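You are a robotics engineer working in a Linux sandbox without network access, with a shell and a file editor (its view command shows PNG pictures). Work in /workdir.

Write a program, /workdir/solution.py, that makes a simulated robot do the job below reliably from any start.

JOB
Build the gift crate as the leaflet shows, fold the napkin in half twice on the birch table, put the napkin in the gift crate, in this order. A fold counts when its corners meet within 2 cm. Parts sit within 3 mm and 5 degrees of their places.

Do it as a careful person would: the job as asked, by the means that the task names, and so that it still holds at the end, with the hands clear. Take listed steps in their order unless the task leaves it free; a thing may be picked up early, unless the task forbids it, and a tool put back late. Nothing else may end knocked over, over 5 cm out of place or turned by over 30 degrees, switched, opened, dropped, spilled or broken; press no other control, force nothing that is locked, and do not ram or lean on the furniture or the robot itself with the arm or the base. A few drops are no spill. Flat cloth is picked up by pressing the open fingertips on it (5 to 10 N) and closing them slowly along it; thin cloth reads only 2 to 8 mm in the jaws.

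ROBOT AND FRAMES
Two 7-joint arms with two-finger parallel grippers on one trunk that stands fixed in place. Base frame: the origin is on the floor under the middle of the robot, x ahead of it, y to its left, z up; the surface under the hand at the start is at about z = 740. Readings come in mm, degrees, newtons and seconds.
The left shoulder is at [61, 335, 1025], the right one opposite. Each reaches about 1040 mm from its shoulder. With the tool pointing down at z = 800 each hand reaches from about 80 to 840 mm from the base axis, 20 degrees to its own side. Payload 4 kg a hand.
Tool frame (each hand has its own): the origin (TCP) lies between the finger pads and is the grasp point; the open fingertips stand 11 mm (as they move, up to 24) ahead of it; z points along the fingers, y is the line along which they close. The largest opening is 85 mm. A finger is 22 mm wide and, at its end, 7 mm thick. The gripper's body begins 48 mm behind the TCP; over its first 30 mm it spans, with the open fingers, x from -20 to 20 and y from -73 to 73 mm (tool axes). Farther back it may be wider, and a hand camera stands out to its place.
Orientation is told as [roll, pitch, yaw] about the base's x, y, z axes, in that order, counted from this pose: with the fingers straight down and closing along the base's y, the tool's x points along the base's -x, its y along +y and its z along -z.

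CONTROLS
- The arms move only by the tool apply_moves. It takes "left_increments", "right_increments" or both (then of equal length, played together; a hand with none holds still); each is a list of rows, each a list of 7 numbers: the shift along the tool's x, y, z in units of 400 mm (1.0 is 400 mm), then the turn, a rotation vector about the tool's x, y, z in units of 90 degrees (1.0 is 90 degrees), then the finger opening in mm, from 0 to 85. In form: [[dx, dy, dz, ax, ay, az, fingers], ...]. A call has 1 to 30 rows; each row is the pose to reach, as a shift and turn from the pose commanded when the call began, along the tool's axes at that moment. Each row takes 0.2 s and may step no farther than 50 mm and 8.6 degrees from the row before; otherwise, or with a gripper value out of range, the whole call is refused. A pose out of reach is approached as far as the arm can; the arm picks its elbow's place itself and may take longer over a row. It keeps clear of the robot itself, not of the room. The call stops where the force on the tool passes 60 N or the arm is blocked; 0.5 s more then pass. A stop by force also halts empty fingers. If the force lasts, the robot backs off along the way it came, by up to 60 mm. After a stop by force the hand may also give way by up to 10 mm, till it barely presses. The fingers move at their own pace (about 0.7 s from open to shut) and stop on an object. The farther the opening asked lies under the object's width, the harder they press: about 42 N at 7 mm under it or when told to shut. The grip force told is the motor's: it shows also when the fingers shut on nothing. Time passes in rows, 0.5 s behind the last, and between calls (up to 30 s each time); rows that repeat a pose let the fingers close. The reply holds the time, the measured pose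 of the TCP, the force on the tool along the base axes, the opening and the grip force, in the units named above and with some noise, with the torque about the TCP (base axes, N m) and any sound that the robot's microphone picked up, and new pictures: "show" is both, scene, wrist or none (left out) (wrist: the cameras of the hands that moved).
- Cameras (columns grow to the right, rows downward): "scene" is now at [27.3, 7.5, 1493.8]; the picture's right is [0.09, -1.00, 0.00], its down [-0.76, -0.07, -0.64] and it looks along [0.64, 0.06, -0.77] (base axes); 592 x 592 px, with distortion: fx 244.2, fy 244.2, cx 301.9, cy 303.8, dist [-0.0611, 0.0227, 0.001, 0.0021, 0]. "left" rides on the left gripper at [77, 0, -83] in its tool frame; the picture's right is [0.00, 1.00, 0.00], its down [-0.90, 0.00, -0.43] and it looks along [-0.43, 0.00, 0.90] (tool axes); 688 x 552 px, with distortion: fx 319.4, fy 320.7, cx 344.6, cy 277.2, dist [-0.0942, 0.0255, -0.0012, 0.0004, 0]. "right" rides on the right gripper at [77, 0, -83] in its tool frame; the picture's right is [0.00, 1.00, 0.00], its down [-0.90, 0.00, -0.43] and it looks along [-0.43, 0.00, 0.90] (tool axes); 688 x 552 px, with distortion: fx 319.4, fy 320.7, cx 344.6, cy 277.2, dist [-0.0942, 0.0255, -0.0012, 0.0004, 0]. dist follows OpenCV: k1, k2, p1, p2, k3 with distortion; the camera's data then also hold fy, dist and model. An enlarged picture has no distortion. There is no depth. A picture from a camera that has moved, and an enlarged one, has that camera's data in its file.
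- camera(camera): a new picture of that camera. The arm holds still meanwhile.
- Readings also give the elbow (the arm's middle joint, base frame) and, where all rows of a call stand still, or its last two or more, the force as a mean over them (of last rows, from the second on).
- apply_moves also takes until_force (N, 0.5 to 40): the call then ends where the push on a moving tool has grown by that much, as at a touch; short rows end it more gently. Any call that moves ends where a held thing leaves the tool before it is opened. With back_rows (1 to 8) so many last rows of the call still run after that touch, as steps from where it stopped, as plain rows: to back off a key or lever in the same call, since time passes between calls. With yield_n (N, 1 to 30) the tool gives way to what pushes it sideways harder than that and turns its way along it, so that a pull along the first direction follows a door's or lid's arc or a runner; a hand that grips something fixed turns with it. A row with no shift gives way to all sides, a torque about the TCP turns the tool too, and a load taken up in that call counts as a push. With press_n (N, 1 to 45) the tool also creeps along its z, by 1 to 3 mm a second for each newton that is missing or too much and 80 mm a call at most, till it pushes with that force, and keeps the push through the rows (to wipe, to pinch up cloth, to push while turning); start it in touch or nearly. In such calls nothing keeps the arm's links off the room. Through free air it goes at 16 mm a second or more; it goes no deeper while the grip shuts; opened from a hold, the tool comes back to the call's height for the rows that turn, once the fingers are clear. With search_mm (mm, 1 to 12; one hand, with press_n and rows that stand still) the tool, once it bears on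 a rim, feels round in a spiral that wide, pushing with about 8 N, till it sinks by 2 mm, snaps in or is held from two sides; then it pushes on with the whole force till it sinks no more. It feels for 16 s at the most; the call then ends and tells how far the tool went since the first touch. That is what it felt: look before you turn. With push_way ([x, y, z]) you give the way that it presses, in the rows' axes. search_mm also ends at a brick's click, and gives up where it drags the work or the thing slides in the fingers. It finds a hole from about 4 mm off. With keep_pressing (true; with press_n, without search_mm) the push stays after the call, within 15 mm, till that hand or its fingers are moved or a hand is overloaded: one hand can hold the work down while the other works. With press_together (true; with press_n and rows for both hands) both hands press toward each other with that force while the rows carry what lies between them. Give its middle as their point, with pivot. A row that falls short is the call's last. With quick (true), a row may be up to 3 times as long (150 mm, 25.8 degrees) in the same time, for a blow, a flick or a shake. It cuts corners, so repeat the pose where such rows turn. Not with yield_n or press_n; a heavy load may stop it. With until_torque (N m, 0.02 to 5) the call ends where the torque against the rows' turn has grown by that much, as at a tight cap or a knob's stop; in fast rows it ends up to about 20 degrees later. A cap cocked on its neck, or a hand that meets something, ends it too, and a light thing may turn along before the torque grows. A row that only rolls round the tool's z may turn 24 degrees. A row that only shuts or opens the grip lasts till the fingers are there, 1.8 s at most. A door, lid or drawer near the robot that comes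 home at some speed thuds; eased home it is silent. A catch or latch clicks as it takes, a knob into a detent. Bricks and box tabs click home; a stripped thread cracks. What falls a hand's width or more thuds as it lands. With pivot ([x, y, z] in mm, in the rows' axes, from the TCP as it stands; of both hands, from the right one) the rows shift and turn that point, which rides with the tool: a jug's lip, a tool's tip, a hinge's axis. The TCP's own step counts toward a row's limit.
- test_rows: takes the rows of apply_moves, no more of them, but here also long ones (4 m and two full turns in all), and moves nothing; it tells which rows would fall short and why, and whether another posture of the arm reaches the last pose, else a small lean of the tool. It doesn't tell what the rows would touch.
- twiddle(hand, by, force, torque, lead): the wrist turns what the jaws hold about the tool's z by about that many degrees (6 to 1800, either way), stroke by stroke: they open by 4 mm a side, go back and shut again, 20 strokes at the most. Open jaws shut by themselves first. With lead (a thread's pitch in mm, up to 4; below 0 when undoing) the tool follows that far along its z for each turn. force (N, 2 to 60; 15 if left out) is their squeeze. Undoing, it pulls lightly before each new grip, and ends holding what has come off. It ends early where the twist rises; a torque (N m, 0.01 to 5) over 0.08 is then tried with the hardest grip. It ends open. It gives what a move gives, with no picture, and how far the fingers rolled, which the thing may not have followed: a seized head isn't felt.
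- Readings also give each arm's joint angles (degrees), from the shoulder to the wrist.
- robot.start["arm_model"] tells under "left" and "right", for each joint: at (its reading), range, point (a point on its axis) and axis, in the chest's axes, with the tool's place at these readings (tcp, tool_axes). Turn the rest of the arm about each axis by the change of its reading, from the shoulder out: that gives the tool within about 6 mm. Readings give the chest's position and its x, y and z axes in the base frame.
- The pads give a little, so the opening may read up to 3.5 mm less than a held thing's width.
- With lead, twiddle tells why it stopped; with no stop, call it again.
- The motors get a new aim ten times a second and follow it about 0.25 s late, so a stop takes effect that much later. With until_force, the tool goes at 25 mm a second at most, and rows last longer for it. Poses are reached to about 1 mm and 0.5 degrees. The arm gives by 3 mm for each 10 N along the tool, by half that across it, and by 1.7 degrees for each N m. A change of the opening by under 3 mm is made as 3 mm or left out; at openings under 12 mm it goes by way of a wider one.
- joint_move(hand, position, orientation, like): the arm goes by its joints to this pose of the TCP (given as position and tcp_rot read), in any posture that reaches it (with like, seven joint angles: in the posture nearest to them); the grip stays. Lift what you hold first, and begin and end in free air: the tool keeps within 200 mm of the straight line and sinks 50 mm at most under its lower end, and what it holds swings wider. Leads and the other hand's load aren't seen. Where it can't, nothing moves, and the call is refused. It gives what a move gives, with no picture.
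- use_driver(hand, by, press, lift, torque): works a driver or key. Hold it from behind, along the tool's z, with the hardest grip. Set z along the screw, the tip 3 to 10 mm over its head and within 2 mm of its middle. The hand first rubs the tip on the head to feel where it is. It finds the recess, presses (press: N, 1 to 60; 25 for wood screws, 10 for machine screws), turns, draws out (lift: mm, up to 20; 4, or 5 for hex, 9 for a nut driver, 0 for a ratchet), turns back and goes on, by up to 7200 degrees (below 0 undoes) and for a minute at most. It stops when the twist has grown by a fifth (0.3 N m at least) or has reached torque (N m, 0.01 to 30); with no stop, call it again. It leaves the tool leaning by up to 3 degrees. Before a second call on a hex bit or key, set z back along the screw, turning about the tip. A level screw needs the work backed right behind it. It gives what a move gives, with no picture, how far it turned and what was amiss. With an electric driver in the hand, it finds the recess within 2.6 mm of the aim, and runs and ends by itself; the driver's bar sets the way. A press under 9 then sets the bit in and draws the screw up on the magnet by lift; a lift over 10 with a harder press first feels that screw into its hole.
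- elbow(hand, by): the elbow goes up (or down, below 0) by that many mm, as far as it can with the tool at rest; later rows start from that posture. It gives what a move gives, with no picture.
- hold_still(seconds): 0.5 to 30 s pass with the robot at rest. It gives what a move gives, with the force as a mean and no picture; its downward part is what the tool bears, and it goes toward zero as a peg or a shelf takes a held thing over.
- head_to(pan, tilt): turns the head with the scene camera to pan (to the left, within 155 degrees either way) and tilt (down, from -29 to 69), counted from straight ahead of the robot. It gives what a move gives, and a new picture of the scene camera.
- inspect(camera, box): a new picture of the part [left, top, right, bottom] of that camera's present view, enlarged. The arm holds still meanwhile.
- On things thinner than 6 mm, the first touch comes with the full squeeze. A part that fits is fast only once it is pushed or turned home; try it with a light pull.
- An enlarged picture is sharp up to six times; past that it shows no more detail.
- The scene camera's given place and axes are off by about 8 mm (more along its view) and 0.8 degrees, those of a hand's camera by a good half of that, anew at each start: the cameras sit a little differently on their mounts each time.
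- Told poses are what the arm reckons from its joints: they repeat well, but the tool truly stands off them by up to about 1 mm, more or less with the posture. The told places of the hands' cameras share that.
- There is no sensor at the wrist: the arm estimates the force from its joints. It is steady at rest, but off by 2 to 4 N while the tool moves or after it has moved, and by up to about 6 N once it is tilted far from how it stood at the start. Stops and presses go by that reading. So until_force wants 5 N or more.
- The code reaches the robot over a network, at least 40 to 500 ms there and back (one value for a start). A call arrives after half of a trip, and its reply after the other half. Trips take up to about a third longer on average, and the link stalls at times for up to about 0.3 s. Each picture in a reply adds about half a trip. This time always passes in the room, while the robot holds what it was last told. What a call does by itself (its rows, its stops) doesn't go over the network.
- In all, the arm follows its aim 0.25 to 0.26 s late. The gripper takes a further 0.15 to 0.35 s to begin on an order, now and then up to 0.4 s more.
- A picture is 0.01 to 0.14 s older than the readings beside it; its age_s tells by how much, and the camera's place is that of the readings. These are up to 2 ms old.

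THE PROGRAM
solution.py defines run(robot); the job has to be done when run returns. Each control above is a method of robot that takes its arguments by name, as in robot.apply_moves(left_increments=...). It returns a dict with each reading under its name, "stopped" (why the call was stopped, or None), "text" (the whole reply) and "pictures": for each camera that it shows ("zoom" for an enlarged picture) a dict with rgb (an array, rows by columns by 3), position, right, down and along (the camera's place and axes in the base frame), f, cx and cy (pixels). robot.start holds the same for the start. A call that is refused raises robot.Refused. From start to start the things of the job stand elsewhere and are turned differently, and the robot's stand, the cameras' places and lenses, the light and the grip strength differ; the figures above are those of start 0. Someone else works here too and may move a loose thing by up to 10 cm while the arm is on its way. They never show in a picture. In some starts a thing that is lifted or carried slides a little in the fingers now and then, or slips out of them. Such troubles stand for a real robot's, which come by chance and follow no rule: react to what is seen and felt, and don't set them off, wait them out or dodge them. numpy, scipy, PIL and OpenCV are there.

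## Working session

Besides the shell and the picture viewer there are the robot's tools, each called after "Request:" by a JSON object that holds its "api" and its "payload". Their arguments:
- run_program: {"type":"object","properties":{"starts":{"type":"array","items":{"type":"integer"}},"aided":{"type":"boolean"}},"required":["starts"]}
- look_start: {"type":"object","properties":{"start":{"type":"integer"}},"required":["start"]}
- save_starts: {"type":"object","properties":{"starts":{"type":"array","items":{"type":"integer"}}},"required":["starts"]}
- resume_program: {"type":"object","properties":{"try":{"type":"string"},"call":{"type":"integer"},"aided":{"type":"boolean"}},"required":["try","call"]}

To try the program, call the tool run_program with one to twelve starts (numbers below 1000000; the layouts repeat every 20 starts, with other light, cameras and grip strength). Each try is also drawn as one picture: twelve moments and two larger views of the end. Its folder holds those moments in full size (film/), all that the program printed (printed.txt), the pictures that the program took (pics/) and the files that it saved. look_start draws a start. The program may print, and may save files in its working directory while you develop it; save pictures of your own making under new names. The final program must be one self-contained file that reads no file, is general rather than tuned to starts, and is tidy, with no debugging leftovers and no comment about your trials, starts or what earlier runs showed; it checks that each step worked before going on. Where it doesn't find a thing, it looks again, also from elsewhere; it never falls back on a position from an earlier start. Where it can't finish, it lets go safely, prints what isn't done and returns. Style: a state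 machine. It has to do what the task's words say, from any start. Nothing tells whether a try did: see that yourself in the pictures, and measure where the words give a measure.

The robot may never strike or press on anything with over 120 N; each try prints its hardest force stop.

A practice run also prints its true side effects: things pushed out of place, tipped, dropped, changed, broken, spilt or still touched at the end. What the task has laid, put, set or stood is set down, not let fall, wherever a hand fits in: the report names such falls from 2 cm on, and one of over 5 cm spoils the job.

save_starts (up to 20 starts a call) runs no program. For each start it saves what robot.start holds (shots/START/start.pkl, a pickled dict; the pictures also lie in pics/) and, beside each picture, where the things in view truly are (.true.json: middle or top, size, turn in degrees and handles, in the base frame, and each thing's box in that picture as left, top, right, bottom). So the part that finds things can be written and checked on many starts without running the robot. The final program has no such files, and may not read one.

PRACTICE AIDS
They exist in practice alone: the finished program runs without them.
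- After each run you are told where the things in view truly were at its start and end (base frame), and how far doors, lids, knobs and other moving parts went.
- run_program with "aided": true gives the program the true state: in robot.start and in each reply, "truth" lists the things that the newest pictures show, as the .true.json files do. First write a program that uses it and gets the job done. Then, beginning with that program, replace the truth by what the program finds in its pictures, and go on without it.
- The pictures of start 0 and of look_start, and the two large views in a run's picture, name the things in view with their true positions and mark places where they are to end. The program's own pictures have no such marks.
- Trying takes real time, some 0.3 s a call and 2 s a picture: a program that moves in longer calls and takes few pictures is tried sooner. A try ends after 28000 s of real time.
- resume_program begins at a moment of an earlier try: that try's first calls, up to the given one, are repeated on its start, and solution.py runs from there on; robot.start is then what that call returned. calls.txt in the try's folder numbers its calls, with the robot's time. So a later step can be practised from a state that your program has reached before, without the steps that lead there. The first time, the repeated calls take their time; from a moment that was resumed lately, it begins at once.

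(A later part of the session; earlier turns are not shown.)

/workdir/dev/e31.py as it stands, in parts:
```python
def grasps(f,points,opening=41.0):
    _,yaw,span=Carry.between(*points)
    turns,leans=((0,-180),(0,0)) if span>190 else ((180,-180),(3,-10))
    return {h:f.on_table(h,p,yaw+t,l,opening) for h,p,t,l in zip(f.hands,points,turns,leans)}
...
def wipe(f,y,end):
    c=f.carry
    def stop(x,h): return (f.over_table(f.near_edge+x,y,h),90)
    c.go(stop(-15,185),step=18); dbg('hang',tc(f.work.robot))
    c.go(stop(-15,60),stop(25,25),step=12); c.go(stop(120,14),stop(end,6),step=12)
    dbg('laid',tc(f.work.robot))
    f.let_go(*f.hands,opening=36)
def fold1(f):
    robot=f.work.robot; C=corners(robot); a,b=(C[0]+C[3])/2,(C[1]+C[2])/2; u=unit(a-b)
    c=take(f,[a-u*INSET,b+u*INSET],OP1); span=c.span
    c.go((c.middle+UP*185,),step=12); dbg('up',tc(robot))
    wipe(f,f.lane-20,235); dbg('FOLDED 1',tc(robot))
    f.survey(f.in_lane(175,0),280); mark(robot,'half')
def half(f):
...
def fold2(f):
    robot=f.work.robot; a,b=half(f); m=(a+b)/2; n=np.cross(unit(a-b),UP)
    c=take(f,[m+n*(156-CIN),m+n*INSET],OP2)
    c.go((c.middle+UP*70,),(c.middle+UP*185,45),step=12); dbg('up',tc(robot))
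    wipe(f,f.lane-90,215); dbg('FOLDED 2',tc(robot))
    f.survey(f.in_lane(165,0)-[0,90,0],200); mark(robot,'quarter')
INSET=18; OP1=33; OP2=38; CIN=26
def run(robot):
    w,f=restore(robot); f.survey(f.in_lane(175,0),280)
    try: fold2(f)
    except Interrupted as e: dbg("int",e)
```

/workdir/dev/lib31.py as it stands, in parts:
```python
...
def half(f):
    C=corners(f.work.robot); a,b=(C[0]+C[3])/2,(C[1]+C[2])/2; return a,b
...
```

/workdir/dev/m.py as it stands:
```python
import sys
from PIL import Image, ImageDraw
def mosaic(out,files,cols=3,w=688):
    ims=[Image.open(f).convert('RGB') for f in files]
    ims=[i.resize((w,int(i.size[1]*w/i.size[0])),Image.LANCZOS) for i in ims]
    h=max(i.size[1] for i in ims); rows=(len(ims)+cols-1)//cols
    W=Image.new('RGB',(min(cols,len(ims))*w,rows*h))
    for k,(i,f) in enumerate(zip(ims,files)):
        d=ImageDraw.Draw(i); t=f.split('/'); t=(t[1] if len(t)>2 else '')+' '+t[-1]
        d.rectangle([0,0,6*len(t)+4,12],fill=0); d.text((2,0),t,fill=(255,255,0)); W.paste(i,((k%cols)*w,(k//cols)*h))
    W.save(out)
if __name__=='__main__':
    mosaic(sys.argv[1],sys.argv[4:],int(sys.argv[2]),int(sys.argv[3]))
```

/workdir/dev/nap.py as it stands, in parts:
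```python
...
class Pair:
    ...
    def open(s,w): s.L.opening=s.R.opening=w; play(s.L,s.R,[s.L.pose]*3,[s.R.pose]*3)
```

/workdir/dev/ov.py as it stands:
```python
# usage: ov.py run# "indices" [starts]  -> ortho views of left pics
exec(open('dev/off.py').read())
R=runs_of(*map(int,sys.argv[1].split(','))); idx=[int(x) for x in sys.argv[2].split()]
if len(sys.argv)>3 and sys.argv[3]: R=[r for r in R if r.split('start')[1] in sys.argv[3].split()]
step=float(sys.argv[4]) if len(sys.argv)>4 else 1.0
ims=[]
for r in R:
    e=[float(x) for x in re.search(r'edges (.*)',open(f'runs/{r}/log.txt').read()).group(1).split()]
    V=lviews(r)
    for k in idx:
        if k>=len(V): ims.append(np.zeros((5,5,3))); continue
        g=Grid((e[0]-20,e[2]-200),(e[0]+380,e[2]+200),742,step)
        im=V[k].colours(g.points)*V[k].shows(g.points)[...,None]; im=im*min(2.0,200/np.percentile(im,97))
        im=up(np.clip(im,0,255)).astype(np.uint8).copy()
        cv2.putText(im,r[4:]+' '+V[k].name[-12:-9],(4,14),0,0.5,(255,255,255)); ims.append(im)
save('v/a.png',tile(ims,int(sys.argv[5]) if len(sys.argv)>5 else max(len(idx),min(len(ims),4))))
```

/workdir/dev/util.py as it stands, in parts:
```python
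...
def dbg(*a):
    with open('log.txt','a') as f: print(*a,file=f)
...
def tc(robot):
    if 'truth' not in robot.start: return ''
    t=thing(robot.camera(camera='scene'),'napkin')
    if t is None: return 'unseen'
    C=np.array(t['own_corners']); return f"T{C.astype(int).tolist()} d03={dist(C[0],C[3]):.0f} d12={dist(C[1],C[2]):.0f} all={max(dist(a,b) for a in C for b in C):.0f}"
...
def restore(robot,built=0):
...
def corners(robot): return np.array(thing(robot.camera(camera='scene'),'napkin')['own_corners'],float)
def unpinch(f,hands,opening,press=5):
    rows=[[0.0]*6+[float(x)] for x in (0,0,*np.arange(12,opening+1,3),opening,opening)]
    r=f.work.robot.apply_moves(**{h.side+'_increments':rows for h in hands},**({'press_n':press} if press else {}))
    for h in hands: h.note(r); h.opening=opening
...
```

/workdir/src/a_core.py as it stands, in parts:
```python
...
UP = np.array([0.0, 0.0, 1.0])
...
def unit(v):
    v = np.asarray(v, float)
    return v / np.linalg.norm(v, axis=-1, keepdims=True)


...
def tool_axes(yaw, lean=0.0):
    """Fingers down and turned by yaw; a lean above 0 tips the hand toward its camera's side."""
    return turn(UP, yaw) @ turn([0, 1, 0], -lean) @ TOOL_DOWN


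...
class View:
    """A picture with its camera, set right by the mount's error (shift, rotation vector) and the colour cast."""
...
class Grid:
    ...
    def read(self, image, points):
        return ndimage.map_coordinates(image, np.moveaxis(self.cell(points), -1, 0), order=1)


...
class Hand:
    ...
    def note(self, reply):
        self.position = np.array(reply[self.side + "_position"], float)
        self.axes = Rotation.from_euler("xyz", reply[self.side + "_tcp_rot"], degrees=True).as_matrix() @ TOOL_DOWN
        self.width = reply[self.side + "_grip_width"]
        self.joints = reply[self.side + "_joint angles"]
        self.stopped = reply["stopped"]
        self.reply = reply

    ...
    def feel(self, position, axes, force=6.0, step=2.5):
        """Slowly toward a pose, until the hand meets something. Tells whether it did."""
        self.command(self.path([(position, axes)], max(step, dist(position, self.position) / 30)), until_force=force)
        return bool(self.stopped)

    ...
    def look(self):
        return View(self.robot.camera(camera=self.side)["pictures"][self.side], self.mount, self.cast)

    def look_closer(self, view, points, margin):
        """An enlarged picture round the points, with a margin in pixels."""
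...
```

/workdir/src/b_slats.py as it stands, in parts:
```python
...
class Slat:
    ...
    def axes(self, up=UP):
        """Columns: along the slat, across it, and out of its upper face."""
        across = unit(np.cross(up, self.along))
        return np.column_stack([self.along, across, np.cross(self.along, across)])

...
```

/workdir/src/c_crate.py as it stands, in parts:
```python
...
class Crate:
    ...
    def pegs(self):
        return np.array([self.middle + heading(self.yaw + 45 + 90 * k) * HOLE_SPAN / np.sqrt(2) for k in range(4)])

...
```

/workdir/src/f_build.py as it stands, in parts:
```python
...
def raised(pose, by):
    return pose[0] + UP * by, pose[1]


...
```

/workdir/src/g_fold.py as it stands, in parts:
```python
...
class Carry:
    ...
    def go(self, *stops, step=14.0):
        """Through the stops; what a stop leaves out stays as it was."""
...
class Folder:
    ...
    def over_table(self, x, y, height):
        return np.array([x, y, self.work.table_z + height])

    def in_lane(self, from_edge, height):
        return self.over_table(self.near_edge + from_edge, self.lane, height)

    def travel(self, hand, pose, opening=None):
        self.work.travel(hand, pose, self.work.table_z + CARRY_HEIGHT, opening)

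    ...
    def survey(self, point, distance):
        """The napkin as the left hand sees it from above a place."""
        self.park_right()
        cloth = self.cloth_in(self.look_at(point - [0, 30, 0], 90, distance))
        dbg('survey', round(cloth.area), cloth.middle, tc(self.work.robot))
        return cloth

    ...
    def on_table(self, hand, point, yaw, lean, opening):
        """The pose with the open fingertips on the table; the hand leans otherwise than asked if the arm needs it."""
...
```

Request:
{"api": "resume_program", "payload": {"try": "062_start123", "call": 131, "aided": true}}

```text
start 123: the program ran to its end; ended at 294 s after 10 calls; force stops 0; side effects: none; picture: runs/063_start123/film.png
truly, at the start (base frame, mm): gift crate middle [391.0, -134.0, 770.0], turned -84.0 degrees; purple slat middle [248.0, -418.0, 752.0], turned -90.0 degrees; purple slat middle [284.0, -420.0, 752.0], turned -90.0 degrees; orange slat middle [461.0, -418.0, 752.0], turned -90.0 degrees; orange slat middle [497.0, -420.0, 752.0], turned -90.0 degrees; purple slat middle [319.0, -422.0, 752.0], turned -90.0 degrees; purple slat middle [355.0, -418.0, 752.0], turned -90.0 degrees; orange slat middle [532.0, -422.0, 752.0], turned -90.0 degrees; orange slat middle [685.0, -449.0, 744.0], turned -71.0 degrees; purple slat middle [390.0, -420.0, 752.0], turned -90.0 degrees; purple slat middle [426.0, -422.0, 752.0], turned -90.0 degrees; napkin middle [671.0, 365.0, 759.0], its own corners [[601.0, 463.0, 745.0], [585.0, 281.0, 756.0], [739.0, 264.0, 745.0], [760.0, 444.0, 745.0]], 30% lying open; birch table top [498.0, 0.0, 740.0], turned -90.0 degrees; gift crate top [391.0, -134.0, 751.0], turned -84.0 degrees; crate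 leaflet middle [649.0, -48.0, 873.0], turned -90.0 degrees; slat board middle [408.0, -420.0, 744.0], turned -90.0 degrees
truly, at the end (base frame, mm): gift crate middle [391.0, -134.0, 770.0], turned -84.0 degrees; purple slat middle [248.0, -418.0, 752.0], turned -90.0 degrees; purple slat middle [284.0, -420.0, 752.0], turned -90.0 degrees; orange slat middle [461.0, -418.0, 752.0], turned -90.0 degrees; orange slat middle [497.0, -420.0, 752.0], turned -90.0 degrees; purple slat middle [319.0, -422.0, 752.0], turned -90.0 degrees; purple slat middle [355.0, -418.0, 752.0], turned -90.0 degrees; orange slat middle [532.0, -422.0, 752.0], turned -90.0 degrees; orange slat middle [685.0, -449.0, 744.0], turned -71.0 degrees; purple slat middle [390.0, -420.0, 752.0], turned -90.0 degrees; purple slat middle [426.0, -422.0, 752.0], turned -90.0 degrees; napkin middle [370.0, 281.0, 742.0], its own corners [[294.0, 447.0, 742.0], [295.0, 127.0, 741.0], [297.0, 119.0, 741.0], [298.0, 438.0, 741.0]], 52% lying open; napkin tray middle [672.0, 364.0, 748.0], turned -94.0 degrees; crate leaflet middle [649.0, -48.0, 873.0], turned -90.0 degrees
```

```bash
cd /workdir; bash dev/sh 63 "touch|pinch|up|hang|laid|FOLD|int"; rm v/a.png; python3 dev/ov.py 63 "0 1" "" 0.8 2
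```

```text
## runs/063_start123
int an arm fell short
```

View /workdir/v/a.png

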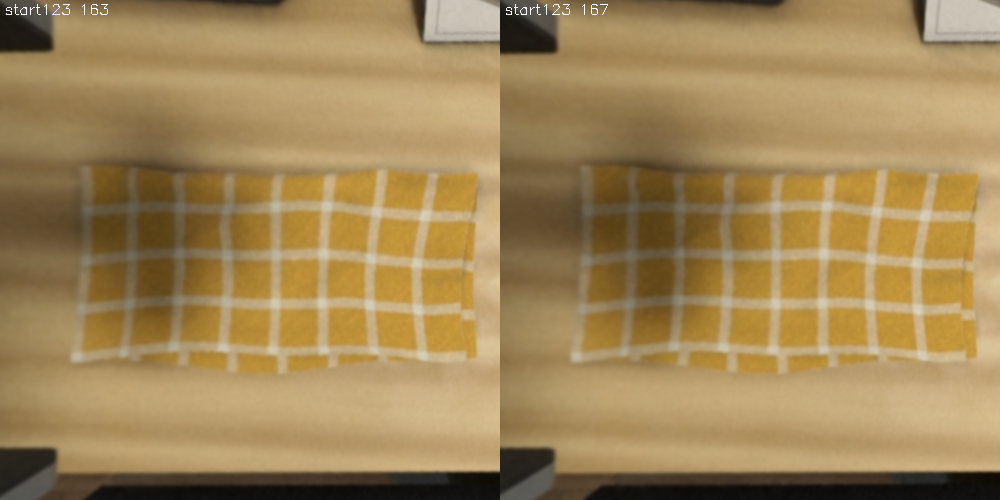

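```bash
cd /workdir; python3 - <<'E'
s=open('dev/lib31.py').read()
s=s.replace("(3,-10))","(8,-6))").replace("wipe(f,f.lane-20,235)","wipe(f,max(230,f.work.crate.pegs()[:,1].max()+205),262)").replace("wipe(f,f.lane-90,215)","wipe(f,250,215)").replace("156-CIN","152-CIN")
s=s.replace("f.survey(f.in_lane(175,0),280)","f.survey(f.in_lane(195,0)-[0,50,0],280)").replace("f.in_lane(165,0)-[0,90,0]","f.over_table(f.near_edge+150,250,0)")
open('dev/lib31.py','w').write(s)
open('dev/e31.py','w').write(s+'def run(robot):\n    w,f=restore(robot)\n    try: fold1(f); fold2(f)\n    except Interrupted as e: dbg("int",e)\n')
E
bash dev/mk e31 053_start121,053_start123,053_start137,053_start138
```

```text
(no output)
```

Request:
{"api": "resume_program", "payload": {"try": "057_start123", "call": 101, "aided": true}}

```text
start 123: the program crashed; ended at 286 s after 33 calls; force stops 0; side effects: none; picture: runs/064_start123/film.png
truly, at the start (base frame, mm): gift crate middle [391.0, -134.0, 770.0], turned -84.0 degrees; purple slat middle [248.0, -418.0, 752.0], turned -90.0 degrees; purple slat middle [284.0, -420.0, 752.0], turned -90.0 degrees; orange slat middle [461.0, -418.0, 752.0], turned -90.0 degrees; orange slat middle [497.0, -420.0, 752.0], turned -90.0 degrees; purple slat middle [319.0, -422.0, 752.0], turned -90.0 degrees; purple slat middle [355.0, -418.0, 752.0], turned -90.0 degrees; orange slat middle [532.0, -422.0, 752.0], turned -90.0 degrees; orange slat middle [685.0, -449.0, 744.0], turned -71.0 degrees; purple slat middle [390.0, -420.0, 752.0], turned -90.0 degrees; purple slat middle [426.0, -422.0, 752.0], turned -90.0 degrees; napkin middle [671.0, 365.0, 759.0], its own corners [[601.0, 463.0, 745.0], [585.0, 281.0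, 756.0], [739.0, 264.0, 745.0], [760.0, 444.0, 745.0]], 30% lying open; birch table top [498.0, 0.0, 740.0], turned -90.0 degrees; gift crate top [391.0, -134.0, 751.0], turned -84.0 degrees; crate leaflet middle [649.0, -48.0, 873.0], turned -90.0 degrees; slat board middle [408.0, -420.0, 744.0], turned -90.0 degrees
truly, at the end (base frame, mm): gift crate middle [391.0, -134.0, 770.0], turned -84.0 degrees; purple slat middle [248.0, -418.0, 752.0], turned -90.0 degrees; purple slat middle [284.0, -420.0, 752.0], turned -90.0 degrees; orange slat middle [461.0, -418.0, 752.0], turned -90.0 degrees; orange slat middle [497.0, -420.0, 752.0], turned -90.0 degrees; purple slat middle [319.0, -422.0, 752.0], turned -90.0 degrees; purple slat middle [355.0, -418.0, 752.0], turned -90.0 degrees; orange slat middle [532.0, -422.0, 752.0], turned -90.0 degrees; orange slat middle [685.0, -449.0, 744.0], turned -71.0 degrees; purple slat middle [390.0, -420.0, 752.0], turned -90.0 degrees; purple slat middle [426.0, -422.0, 752.0], turned -90.0 degrees; napkin middle [396.0, 229.0, 742.0], its own corners [[321.0, 395.0, 742.0], [321.0, 76.0, 741.0], [323.0, 66.0, 741.0], [325.0, 386.0, 741.0]], 52% lying open; birch table top [498.0, 0.0, 740.0], turned -90.0 degrees; gift crate top [391.0, -134.0, 751.0], turned -84.0 degrees; crate leaflet middle [649.0, -48.0, 873.0], turned -90.0 degrees; slat board middle [408.0, -420.0, 744.0], turned -90.0 degrees
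Traceback (most recent call last):
  File "solution.py", line 1826, in run
    try: fold1(f); fold2(f)
         ~~~~~^^^
  File "solution.py", line 1814, in fold1
    f.survey(f.in_lane(195,0)-[0,50,0],280); mark(robot,'half')
                                             ~~~~^^^^^^^^^^^^^^
  File "solution.py", line 1795, in mark
    def mark(robot,name): dbg('MARK',name,robot.camera(camera='scene')['time_s'])
                                          ~~~~~~~~~~~~~~~~~~~~~~~~~~~~^^^^^^^^^^
KeyError: 'time_s'
```

```bash
cd /workdir; bash dev/sh 64 "touch|pinch|up|hang|laid|FOLD|int"; bash dev/mark 64; rm v/a.png; python3 dev/ov.py 64 "0 1" "" 0.8 2
```

```text
## runs/064_start123
touch [385,443|386,163]
pinch [3.2,2.8] T[242,466|244,146|531,140|527,462] d03=285 d12=287 all=436
up T[394,466,776|381,150,775|389,141,774|396,460,781] d03=8 d12=12 all=325
hang T[197,393,779|185,76,780|192,67,780|205,385,784] d03=12 d12=11 all=326
laid T[321,395|321,75|323,66|325,386] d03=10 d12=9 all=329
FOLDED 1 T[321,395|321,76|323,66|325,386] d03=10 d12=10 all=329
                                          ~~~~~~~~~~~~~~~~~~~~~~~~~~~~^^^^^^^^^^
KeyError: 'time_s'
runs/064_start123: 
```

View /workdir/v/a.png

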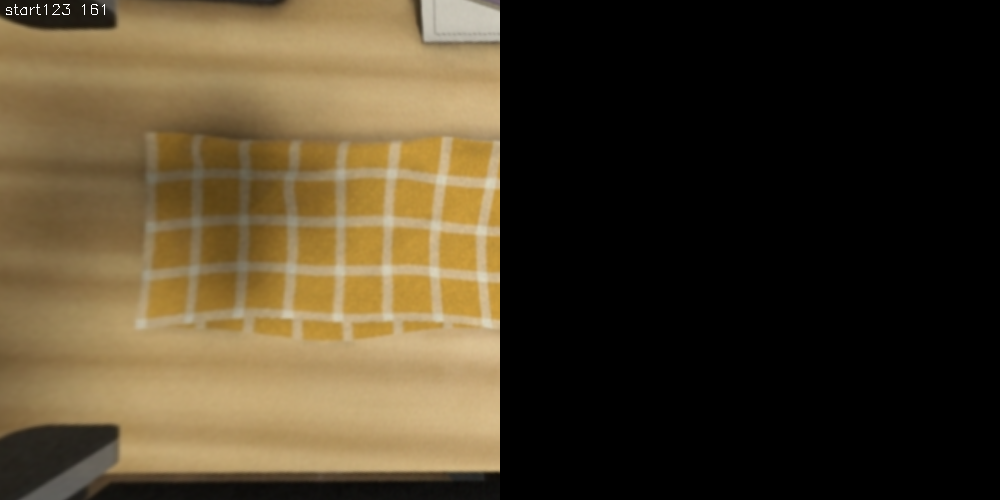

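```bash
cd /workdir; sed -i "s/robot.camera(camera='scene')\['time_s'\]/robot.hold_still(seconds=0.5)['time_s']/" dev/util.py; sed -i 's/try: fold1(f); fold2(f)/try: fold2(f)/' dev/e31.py; bash dev/mk e31 053_start121,053_start123,053_start137,053_start138; tail -1 runs/064*/calls.txt; sed -i 's/e\[2\]-200/e[2]-260/' dev/ov.py
```

```text
134 285.4 s camera
```

Request:
{"api": "resume_program", "payload": {"try": "064_start123", "call": 134, "aided": true}}

```text
start 123: the program ran to its end; ended at 303 s after 12 calls; force stops 0; side effects: gift napkin is still touched; picture: runs/065_start123/film.png
truly, at the start (base frame, mm): gift crate middle [391.0, -134.0, 770.0], turned -84.0 degrees; purple slat middle [248.0, -418.0, 752.0], turned -90.0 degrees; purple slat middle [284.0, -420.0, 752.0], turned -90.0 degrees; orange slat middle [461.0, -418.0, 752.0], turned -90.0 degrees; orange slat middle [497.0, -420.0, 752.0], turned -90.0 degrees; purple slat middle [319.0, -422.0, 752.0], turned -90.0 degrees; purple slat middle [355.0, -418.0, 752.0], turned -90.0 degrees; orange slat middle [532.0, -422.0, 752.0], turned -90.0 degrees; orange slat middle [685.0, -449.0, 744.0], turned -71.0 degrees; purple slat middle [390.0, -420.0, 752.0], turned -90.0 degrees; purple slat middle [426.0, -422.0, 752.0], turned -90.0 degrees; napkin middle [671.0, 365.0, 759.0], its own corners [[601.0, 463.0, 745.0], [585.0, 281.0, 756.0], [739.0, 264.0, 745.0], [760.0, 444.0, 745.0]], 30% lying open; birch table top [498.0, 0.0, 740.0], turned -90.0 degrees; gift crate top [391.0, -134.0, 751.0], turned -84.0 degrees; crate leaflet middle [649.0, -48.0, 873.0], turned -90.0 degrees; slat board middle [408.0, -420.0, 744.0], turned -90.0 degrees
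truly, at the end (base frame, mm): gift crate middle [391.0, -134.0, 770.0], turned -84.0 degrees; purple slat middle [284.0, -420.0, 752.0], turned -90.0 degrees; orange slat middle [461.0, -418.0, 752.0], turned -90.0 degrees; orange slat middle [497.0, -420.0, 752.0], turned -90.0 degrees; purple slat middle [319.0, -422.0, 752.0], turned -90.0 degrees; purple slat middle [355.0, -418.0, 752.0], turned -90.0 degrees; orange slat middle [532.0, -422.0, 752.0], turned -90.0 degrees; orange slat middle [685.0, -449.0, 744.0], turned -71.0 degrees; purple slat middle [390.0, -420.0, 752.0], turned -90.0 degrees; purple slat middle [426.0, -422.0, 752.0], turned -90.0 degrees; napkin middle [397.0, 228.0, 742.0], its own corners [[323.0, 394.0, 742.0], [321.0, 76.0, 741.0], [323.0, 66.0, 741.0], [325.0, 385.0, 741.0]], 52% lying open; gift crate top [391.0, -134.0, 751.0], turned -84.0 degrees; napkin tray middle [672.0, 364.0, 748.0], turned -94.0 degrees; crate leaflet middle [649.0, -48.0, 873.0], turned -90.0 degrees
```

```bash
cd /workdir; bash dev/sh 65 "touch|pinch|up|hang|laid|FOLD|int"; bash dev/mark 65; rm v/a.png; python3 dev/ov.py 65 "-1" "" 0.8 2
```

```text
## runs/065_start123
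int the arm fell short
runs/065_start123: Traceback (most recent call last):
  File "/workdir/dev/ov.py", line 13, in <module>
    im=V[k].colours(g.points)*V[k].shows(g.points)[...,None]; im=im*min(2.0,200/np.percentile(im,97))
       ~^^^
IndexError: list index out of range
```

View /workdir/v/a.png

```text
The path /workdir/v/a.png does not exist. Please provide a valid path.
```

```bash
cd /workdir; tail -13 runs/065*/calls.txt; ls runs/065*/film | tail -3; cp runs/065*/film/$(ls runs/065*/film | tail -1) v/b.png; cat runs/065*/log.txt | tail -3
```

```text
134 285.4 s camera
135 285.7 s camera
136 285.9 s camera
137 289.3 s apply_moves
138 293.4 s apply_moves
139 295.5 s apply_moves
140 296.8 s apply_moves
141 297.6 s apply_moves
142 298.5 s apply_moves
143 299.5 s apply_moves
144 300.4 s apply_moves
145 302.2 s apply_moves
146 303.1 s apply_moves
09_286s.png
10_302s.png
11_303s.png
edges 205.0 587.17228507912 302.17228507912
tray [673.26 363.76 754.04] -4.5
int the arm fell short
```

View /workdir/v/b.png

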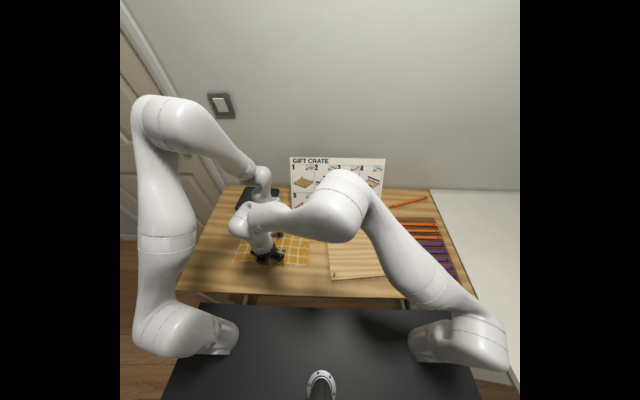

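```bash
cd /workdir; sed -i 's/except Interrupted as e: dbg("int",e)/except Interrupted as e: dbg("int",e); [dbg("int",st(h),h.reply["text"][:500]) for h in f.hands]/' dev/e31.py; bash dev/mk e31 053_start121,053_start123,053_start137,053_start138
```

```text
(no output)
```

Request:
{"api": "resume_program", "payload": {"try": "064_start123", "call": 134, "aided": true}}

```text
start 123: the program ran to its end; ended at 303 s after 12 calls; force stops 0; side effects: gift napkin is still touched; picture: runs/066_start123/film.png
truly, at the start (base frame, mm): gift crate middle [391.0, -134.0, 770.0], turned -84.0 degrees; purple slat middle [248.0, -418.0, 752.0], turned -90.0 degrees; purple slat middle [284.0, -420.0, 752.0], turned -90.0 degrees; orange slat middle [461.0, -418.0, 752.0], turned -90.0 degrees; orange slat middle [497.0, -420.0, 752.0], turned -90.0 degrees; purple slat middle [319.0, -422.0, 752.0], turned -90.0 degrees; purple slat middle [355.0, -418.0, 752.0], turned -90.0 degrees; orange slat middle [532.0, -422.0, 752.0], turned -90.0 degrees; orange slat middle [685.0, -449.0, 744.0], turned -71.0 degrees; purple slat middle [390.0, -420.0, 752.0], turned -90.0 degrees; purple slat middle [426.0, -422.0, 752.0], turned -90.0 degrees; napkin middle [671.0, 365.0, 759.0], its own corners [[601.0, 463.0, 745.0], [585.0, 281.0, 756.0], [739.0, 264.0, 745.0], [760.0, 444.0, 745.0]], 30% lying open; birch table top [498.0, 0.0, 740.0], turned -90.0 degrees; gift crate top [391.0, -134.0, 751.0], turned -84.0 degrees; crate leaflet middle [649.0, -48.0, 873.0], turned -90.0 degrees; slat board middle [408.0, -420.0, 744.0], turned -90.0 degrees
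truly, at the end (base frame, mm): gift crate middle [391.0, -134.0, 770.0], turned -84.0 degrees; purple slat middle [284.0, -420.0, 752.0], turned -90.0 degrees; orange slat middle [461.0, -418.0, 752.0], turned -90.0 degrees; orange slat middle [497.0, -420.0, 752.0], turned -90.0 degrees; purple slat middle [319.0, -422.0, 752.0], turned -90.0 degrees; purple slat middle [355.0, -418.0, 752.0], turned -90.0 degrees; orange slat middle [532.0, -422.0, 752.0], turned -90.0 degrees; orange slat middle [685.0, -449.0, 744.0], turned -71.0 degrees; purple slat middle [390.0, -420.0, 752.0], turned -90.0 degrees; purple slat middle [426.0, -422.0, 752.0], turned -90.0 degrees; napkin middle [397.0, 229.0, 742.0], its own corners [[322.0, 394.0, 742.0], [321.0, 76.0, 741.0], [324.0, 66.0, 741.0], [325.0, 386.0, 741.0]], 52% lying open; gift crate top [391.0, -134.0, 751.0], turned -84.0 degrees; napkin tray middle [672.0, 364.0, 748.0], turned -94.0 degrees; crate leaflet middle [649.0, -48.0, 873.0], turned -90.0 degrees
```

```bash
cd /workdir; tail -n +6 runs/066*/log.txt | cut -c1-700
```

```text
int the arm fell short
int t=302.2 left p=[451.9 229.3 769.7] rot=[1.0, -8.1, 179.3] F=[-0.6, 1.9, -0.3] w=38.0 q=[14, 41, 3, 106, -7, 40, -6] stop=stopped in row 6 (left hand): the force on the tool changed by as much as was asked (hand  time_s: 302.2
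left_position: [451.9, 229.3, 769.7]
left_tcp_rot: [1.0, -8.1, 179.3]
left_ft_force: [-0.6, 1.9, -0.3]
left_moment: [-0.14, -0.2, 0.12]
left_grip_width: 38.0
left_finger_force: 0.0
left_joint angles: [14.4, 41.2, 3.1, 106.4, -7.1, 40.5, -5.6]
left_elbow: [329.8, 266.0, 1340.9]
right_position: [335.9, 209.5, 770.0]
right_tcp_rot: [-1.3, 4.9, 175.2]
right_ft_force: [0.5, 1.5, 1.0]
right_moment: [-0.18, 0.23, 0.0]
right_grip_width: 38.0
right_finger_force: 0.0
right_joint angles: [63.
int t=303.1 right p=[336.7 213.4 769.9] rot=[0.4, 5.1, 177.0] F=[-1.2, -8.7, 1.6] w=38.0 q=[64, 56, -3, 70, 9, 53, -74] stop=None time_s: 303.1
left_position: [453.2, 235.1, 769.2]
left_tcp_rot: [1.1, -7.8, 179.2]
left_ft_force: [0.0, 10.1, -1.0]
left_moment: [-0.9, -0.2, -0.33]
left_grip_width: 38.0
left_finger_force: 0.0
left_joint angles: [13.6, 41.1, 3.1, 106.7, -7.0, 40.0, -4.7]
left_elbow: [329.9, 269.9, 1342.1]
right_position: [336.7, 213.4, 769.9]
right_tcp_rot: [0.4, 5.1, 177.0]
right_ft_force: [-1.2, -8.7, 1.6]
right_moment: [0.84, -0.04, -0.75]
right_grip_width: 38.0
right_finger_force: 0.0
right_joint angles: [
```

```bash
cd /workdir; sed -i 's/(8,-6))/(17,-8))/; s/CIN=26/CIN=21/; s/INSET=18/INSET=17/; s/152-CIN/150-CIN/' dev/e31.py dev/lib31.py; sed -i 's/\[dbg("int",st(h),h.reply\["text"\]\[:500\])/[dbg("int",st(h))/' dev/e31.py; bash dev/mk e31 053_start121,053_start123,053_start137,053_start138
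```

```text
(no output)
```

Request:
{"api": "resume_program", "payload": {"try": "064_start123", "call": 134, "aided": true}}

```text
start 123: the program ran to its end; ended at 355 s after 35 calls; force stops 0; side effects: none; picture: runs/067_start123/film.png
truly, at the start (base frame, mm): gift crate middle [391.0, -134.0, 770.0], turned -84.0 degrees; purple slat middle [248.0, -418.0, 752.0], turned -90.0 degrees; purple slat middle [284.0, -420.0, 752.0], turned -90.0 degrees; orange slat middle [461.0, -418.0, 752.0], turned -90.0 degrees; orange slat middle [497.0, -420.0, 752.0], turned -90.0 degrees; purple slat middle [319.0, -422.0, 752.0], turned -90.0 degrees; purple slat middle [355.0, -418.0, 752.0], turned -90.0 degrees; orange slat middle [532.0, -422.0, 752.0], turned -90.0 degrees; orange slat middle [685.0, -449.0, 744.0], turned -71.0 degrees; purple slat middle [390.0, -420.0, 752.0], turned -90.0 degrees; purple slat middle [426.0, -422.0, 752.0], turned -90.0 degrees; napkin middle [671.0, 365.0, 759.0], its own corners [[601.0, 463.0, 745.0], [585.0, 281.0, 756.0], [739.0, 264.0, 745.0], [760.0, 444.0, 745.0]], 30% lying open; birch table top [498.0, 0.0, 740.0], turned -90.0 degrees; gift crate top [391.0, -134.0, 751.0], turned -84.0 degrees; crate leaflet middle [649.0, -48.0, 873.0], turned -90.0 degrees; slat board middle [408.0, -420.0, 744.0], turned -90.0 degrees
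truly, at the end (base frame, mm): gift crate middle [391.0, -134.0, 770.0], turned -84.0 degrees; purple slat middle [248.0, -418.0, 752.0], turned -90.0 degrees; purple slat middle [284.0, -420.0, 752.0], turned -90.0 degrees; orange slat middle [461.0, -418.0, 752.0], turned -90.0 degrees; orange slat middle [497.0, -420.0, 752.0], turned -90.0 degrees; purple slat middle [319.0, -422.0, 752.0], turned -90.0 degrees; purple slat middle [355.0, -418.0, 752.0], turned -90.0 degrees; orange slat middle [532.0, -422.0, 752.0], turned -90.0 degrees; orange slat middle [685.0, -449.0, 744.0], turned -71.0 degrees; purple slat middle [390.0, -420.0, 752.0], turned -90.0 degrees; purple slat middle [426.0, -422.0, 752.0], turned -90.0 degrees; napkin middle [335.0, 293.0, 748.0], its own corners [[272.0, 176.0, 741.0], [278.0, 186.0, 741.0], [303.0, 337.0, 741.0], [244.0, 359.0, 761.0]], 32% lying open; birch table top [498.0, 0.0, 740.0], turned -90.0 degrees; gift crate top [391.0, -134.0, 751.0], turned -84.0 degrees; crate leaflet middle [649.0, -48.0, 873.0], turned -90.0 degrees; slat board middle [408.0, -420.0, 744.0], turned -90.0 degrees
```

```bash
cd /workdir; bash dev/sh 67 "touch|pinch|up|hang|laid|FOLD|int"; bash dev/mark 67; python3 dev/ov.py 67 "-1" "" 0.8 2
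```

```text
## runs/067_start123
touch [451,230|340,231]
pinch [6,4.4] T[329,380|325,89|333,72|336,378] d03=7 d12=19 all=308
up T[342,189,779|361,176,779|485,235|402,321] d03=150 d12=142 all=155
hang T[181,183,778|196,189,777|266,346|209,353] d03=176 d12=176 all=188
laid T[272,176|278,186|304,337|245,359,762] d03=186 d12=153 all=186
FOLDED 2 T[272,176|278,186|303,337|244,359,761] d03=186 d12=153 all=186
runs/067_start123: quarter=169 
```

View /workdir/v/a.png

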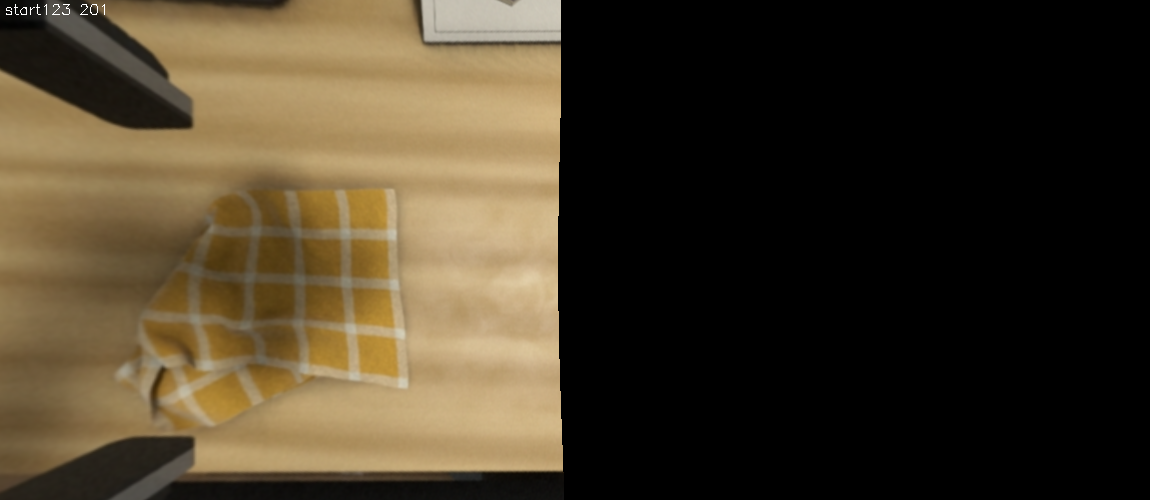

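```bash
cd /workdir; sed -i 's/OP2=38/OP2=62/' dev/e31.py; bash dev/mk e31 053_start121,053_start123,053_start137,053_start138
```

```text
(no output)
```

Request:
{"api": "resume_program", "payload": {"try": "064_start123", "call": 134, "aided": true}}

```text
start 123: the program ran to its end; ended at 346 s after 28 calls; force stops 0; side effects: none; picture: runs/068_start123/film.png
truly, at the start (base frame, mm): gift crate middle [391.0, -134.0, 770.0], turned -84.0 degrees; purple slat middle [248.0, -418.0, 752.0], turned -90.0 degrees; purple slat middle [284.0, -420.0, 752.0], turned -90.0 degrees; orange slat middle [461.0, -418.0, 752.0], turned -90.0 degrees; orange slat middle [497.0, -420.0, 752.0], turned -90.0 degrees; purple slat middle [319.0, -422.0, 752.0], turned -90.0 degrees; purple slat middle [355.0, -418.0, 752.0], turned -90.0 degrees; orange slat middle [532.0, -422.0, 752.0], turned -90.0 degrees; orange slat middle [685.0, -449.0, 744.0], turned -71.0 degrees; purple slat middle [390.0, -420.0, 752.0], turned -90.0 degrees; purple slat middle [426.0, -422.0, 752.0], turned -90.0 degrees; napkin middle [671.0, 365.0, 759.0], its own corners [[601.0, 463.0, 745.0], [585.0, 281.0, 756.0], [739.0, 264.0, 745.0], [760.0, 444.0, 745.0]], 30% lying open; birch table top [498.0, 0.0, 740.0], turned -90.0 degrees; gift crate top [391.0, -134.0, 751.0], turned -84.0 degrees; crate leaflet middle [649.0, -48.0, 873.0], turned -90.0 degrees; slat board middle [408.0, -420.0, 744.0], turned -90.0 degrees
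truly, at the end (base frame, mm): gift crate middle [391.0, -134.0, 770.0], turned -84.0 degrees; purple slat middle [248.0, -418.0, 752.0], turned -90.0 degrees; purple slat middle [284.0, -420.0, 752.0], turned -90.0 degrees; orange slat middle [461.0, -418.0, 752.0], turned -90.0 degrees; orange slat middle [497.0, -420.0, 752.0], turned -90.0 degrees; purple slat middle [319.0, -422.0, 752.0], turned -90.0 degrees; purple slat middle [355.0, -418.0, 752.0], turned -90.0 degrees; orange slat middle [532.0, -422.0, 752.0], turned -90.0 degrees; orange slat middle [685.0, -449.0, 744.0], turned -71.0 degrees; purple slat middle [390.0, -420.0, 752.0], turned -90.0 degrees; purple slat middle [426.0, -422.0, 752.0], turned -90.0 degrees; napkin middle [384.0, 249.0, 751.0], its own corners [[289.0, 171.0, 741.0], [317.0, 221.0, 740.0], [297.0, 213.0, 741.0], [289.0, 183.0, 741.0]], 24% lying open; birch table top [498.0, 0.0, 740.0], turned -90.0 degrees; gift crate top [391.0, -134.0, 751.0], turned -84.0 degrees; crate leaflet middle [649.0, -48.0, 873.0], turned -90.0 degrees; slat board middle [408.0, -420.0, 744.0], turned -90.0 degrees
```

```bash
cd /workdir; sed -i 's/OP2=62/OP2=78/' dev/e31.py; bash dev/mk e31 053_start121,053_start123,053_start137,053_start138
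```

```text
(no output)
```

Request:
{"api": "resume_program", "payload": {"try": "064_start123", "call": 134, "aided": true}}

```text
start 123: the program ran to its end; ended at 356 s after 30 calls; force stops 0; side effects: none; picture: runs/069_start123/film.png
truly, at the start (base frame, mm): gift crate middle [391.0, -134.0, 770.0], turned -84.0 degrees; purple slat middle [248.0, -418.0, 752.0], turned -90.0 degrees; purple slat middle [284.0, -420.0, 752.0], turned -90.0 degrees; orange slat middle [461.0, -418.0, 752.0], turned -90.0 degrees; orange slat middle [497.0, -420.0, 752.0], turned -90.0 degrees; purple slat middle [319.0, -422.0, 752.0], turned -90.0 degrees; purple slat middle [355.0, -418.0, 752.0], turned -90.0 degrees; orange slat middle [532.0, -422.0, 752.0], turned -90.0 degrees; orange slat middle [685.0, -449.0, 744.0], turned -71.0 degrees; purple slat middle [390.0, -420.0, 752.0], turned -90.0 degrees; purple slat middle [426.0, -422.0, 752.0], turned -90.0 degrees; napkin middle [671.0, 365.0, 759.0], its own corners [[601.0, 463.0, 745.0], [585.0, 281.0, 756.0], [739.0, 264.0, 745.0], [760.0, 444.0, 745.0]], 30% lying open; birch table top [498.0, 0.0, 740.0], turned -90.0 degrees; gift crate top [391.0, -134.0, 751.0], turned -84.0 degrees; crate leaflet middle [649.0, -48.0, 873.0], turned -90.0 degrees; slat board middle [408.0, -420.0, 744.0], turned -90.0 degrees
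truly, at the end (base frame, mm): gift crate middle [391.0, -134.0, 770.0], turned -84.0 degrees; purple slat middle [248.0, -418.0, 752.0], turned -90.0 degrees; purple slat middle [284.0, -420.0, 752.0], turned -90.0 degrees; orange slat middle [461.0, -418.0, 752.0], turned -90.0 degrees; orange slat middle [497.0, -420.0, 752.0], turned -90.0 degrees; purple slat middle [319.0, -422.0, 752.0], turned -90.0 degrees; purple slat middle [355.0, -418.0, 752.0], turned -90.0 degrees; orange slat middle [532.0, -422.0, 752.0], turned -90.0 degrees; orange slat middle [685.0, -449.0, 744.0], turned -71.0 degrees; purple slat middle [390.0, -420.0, 752.0], turned -90.0 degrees; purple slat middle [426.0, -422.0, 752.0], turned -90.0 degrees; napkin middle [364.0, 280.0, 747.0], its own corners [[282.0, 186.0, 741.0], [301.0, 209.0, 741.0], [244.0, 304.0, 741.0], [250.0, 300.0, 744.0]], 29% lying open; birch table top [498.0, 0.0, 740.0], turned -90.0 degrees; gift crate top [391.0, -134.0, 751.0], turned -84.0 degrees; crate leaflet middle [649.0, -48.0, 873.0], turned -90.0 degrees; slat board middle [408.0, -420.0, 744.0], turned -90.0 degrees
```

```bash
cd /workdir; for k in 68 69; do bash dev/sh $k "touch|pinch|up|hang|laid|FOLD|int"; bash dev/mark $k; done; python3 dev/ov.py 68,69 "-1" "" 1.0 2
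```

```text
## runs/068_start123
touch [451,230,739|341,231,737]
pinch [4.8,10.4] T[324,367|319,105|326,92|330,364] d03=7 d12=15 all=275
up T[339,182,791|360,168,794|363,179,777|348,184,789] d03=9 d12=20 all=28
hang T[183,173,790|208,180,794|203,189,776|199,183,789] d03=19 d12=21 all=29
laid T[292,171|316,221|297,214|291,183] d03=12 d12=20 all=55
FOLDED 2 T[289,171|317,221|297,213|289,183] d03=12 d12=22 all=57
runs/068_start123: quarter=162 
## runs/069_start123
touch [449,230,734|341,231,733]
pinch [5.2,9.2] T[326,362|322,110|326,99|331,358] d03=6 d12=12 all=263
up T[348,191,790|361,173,803|391,227,745|375,247,762] d03=68 d12=85 all=86
hang T[188,182,789|209,184,802|190,256|178,258,755] d03=84 d12=97 all=97
laid T[283,192|300,210|245,306|252,302] d03=114 d12=111 all=120
FOLDED 2 T[282,186|301,209|244,304|250,300] d03=118 d12=111 all=124
runs/069_start123: quarter=164 
```

View /workdir/v/a.png

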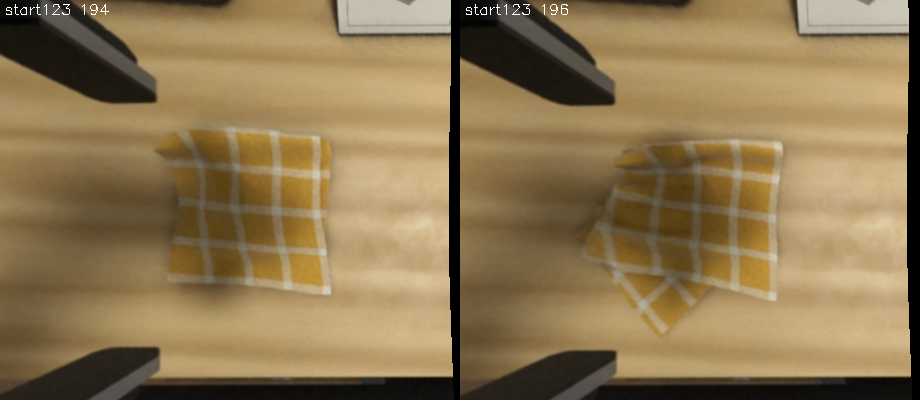

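```bash
cd /workdir; cat dev/lib31.py > dev/e33.py; cat >> dev/e33.py <<'E'
def zoom(h):
    robot=h.robot; pic=h.v; p=h.tip-h.axes[:,2]*10+h.axes[:,0]*14
    h.look_closer(View(dict(pic.picture,position=h.position+h.axes@[77,0,-83]),h.mount),np.array([p]),75)
def close(h,op,to,press,step=3):
    rows=[[0.0]*6+[float(x)] for x in (*np.arange(op,max(to,11),-step),*([to]*(3 if to==0 else 1)))][:30]
    h.note(h.robot.apply_moves(**{h.side+'_increments':rows},press_n=press)); h.opening=float(to)
def run(robot):
    w,f=restore(robot); R=f.right; f.travel(f.left,(np.array([400,520,1000.]),tool_axes(90)))
    a,b=half(f); u=unit(a-b); n=np.cross(u,UP)
    for off,op,press in ((107,62,7),(0,78,7),(-107,45,12)):
        C=corners(robot); p=(a+b)/2+u*off+n*17
        if off==0: p=b+u*160+n*17
        if off<0: p=(C[1]+C[2])/2+u*53+n*17
        pose=f.on_table(R,p,0,0,op); f.travel(R,raised(pose,20),op); R.feel(*raised(pose,-8),5); R.v=R.look()
        close(R,op,op*0.6,press); zoom(R); close(R,op*0.6,16,press); zoom(R); close(R,16,0,press); zoom(R); dbg('pinch',op,R.width,tc(robot))
        R.go(raised(R.pose,25),step=8); zoom(R); dbg('up',R.width,tc(robot)); R.go(raised(R.pose,-22),step=8)
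        R.feel(*raised(R.pose,-10),5); unpinch(f,[R],op); R.go(raised(R.pose,50))
E
bash dev/mk e33 053_start121,053_start123,053_start137,053_start138
```

```text
(no output)
```

Request:
{"api": "resume_program", "payload": {"try": "064_start123", "call": 134, "aided": true}}

```text
start 123: the program ran to its end; ended at 390 s after 58 calls; force stops 0; side effects: none; picture: runs/070_start123/film.png
truly, at the start (base frame, mm): gift crate middle [391.0, -134.0, 770.0], turned -84.0 degrees; purple slat middle [248.0, -418.0, 752.0], turned -90.0 degrees; purple slat middle [284.0, -420.0, 752.0], turned -90.0 degrees; orange slat middle [461.0, -418.0, 752.0], turned -90.0 degrees; orange slat middle [497.0, -420.0, 752.0], turned -90.0 degrees; purple slat middle [319.0, -422.0, 752.0], turned -90.0 degrees; purple slat middle [355.0, -418.0, 752.0], turned -90.0 degrees; orange slat middle [532.0, -422.0, 752.0], turned -90.0 degrees; orange slat middle [685.0, -449.0, 744.0], turned -71.0 degrees; purple slat middle [390.0, -420.0, 752.0], turned -90.0 degrees; purple slat middle [426.0, -422.0, 752.0], turned -90.0 degrees; napkin middle [671.0, 365.0, 759.0], its own corners [[601.0, 463.0, 745.0], [585.0, 281.0, 756.0], [739.0, 264.0, 745.0], [760.0, 444.0, 745.0]], 30% lying open; birch table top [498.0, 0.0, 740.0], turned -90.0 degrees; gift crate top [391.0, -134.0, 751.0], turned -84.0 degrees; crate leaflet middle [649.0, -48.0, 873.0], turned -90.0 degrees; slat board middle [408.0, -420.0, 744.0], turned -90.0 degrees
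truly, at the end (base frame, mm): gift crate middle [391.0, -134.0, 770.0], turned -84.0 degrees; purple slat middle [248.0, -418.0, 752.0], turned -90.0 degrees; purple slat middle [284.0, -420.0, 752.0], turned -90.0 degrees; purple slat middle [319.0, -422.0, 752.0], turned -90.0 degrees; purple slat middle [355.0, -418.0, 752.0], turned -90.0 degrees; orange slat middle [532.0, -422.0, 752.0], turned -90.0 degrees; orange slat middle [685.0, -449.0, 744.0], turned -71.0 degrees; napkin middle [379.0, 261.0, 744.0], its own corners [[311.0, 403.0, 745.0], [276.0, 156.0, 743.0], [273.0, 142.0, 741.0], [325.0, 402.0, 742.0]], 47% lying open; birch table top [498.0, 0.0, 740.0], turned -90.0 degrees; gift crate top [391.0, -134.0, 751.0], turned -84.0 degrees; napkin tray middle [672.0, 364.0, 748.0], turned -94.0 degrees; crate leaflet middle [649.0, -48.0, 873.0], turned -90.0 degrees
```

```bash
cd /workdir; bash dev/sh 70 "pinch|up"; python3 dev/m.py v/a.png 4 440 $(ls runs/070*/pics/*zoom.png | tail -12)
```

```text
## runs/070_start123
pinch 62 4 T[321,362,750|296,107|298,97|324,362] d03=10 d12=10 all=266
up 2.8 T[317,358,748|296,107|298,97|318,351] d03=9 d12=10 all=262
pinch 78 2.8 T[295,371,745|282,159|281,142|305,367] d03=11 d12=17 all=229
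up 2.8 T[291,366,745|280,165|279,149|305,367] d03=14 d12=16 all=220
pinch 45 5.2 T[311,402,745|279,176,748|276,161|324,401] d03=13 d12=17 all=245
up 2 T[311,403,745|279,179,746|270,167|325,402] d03=14 d12=16 all=241
```

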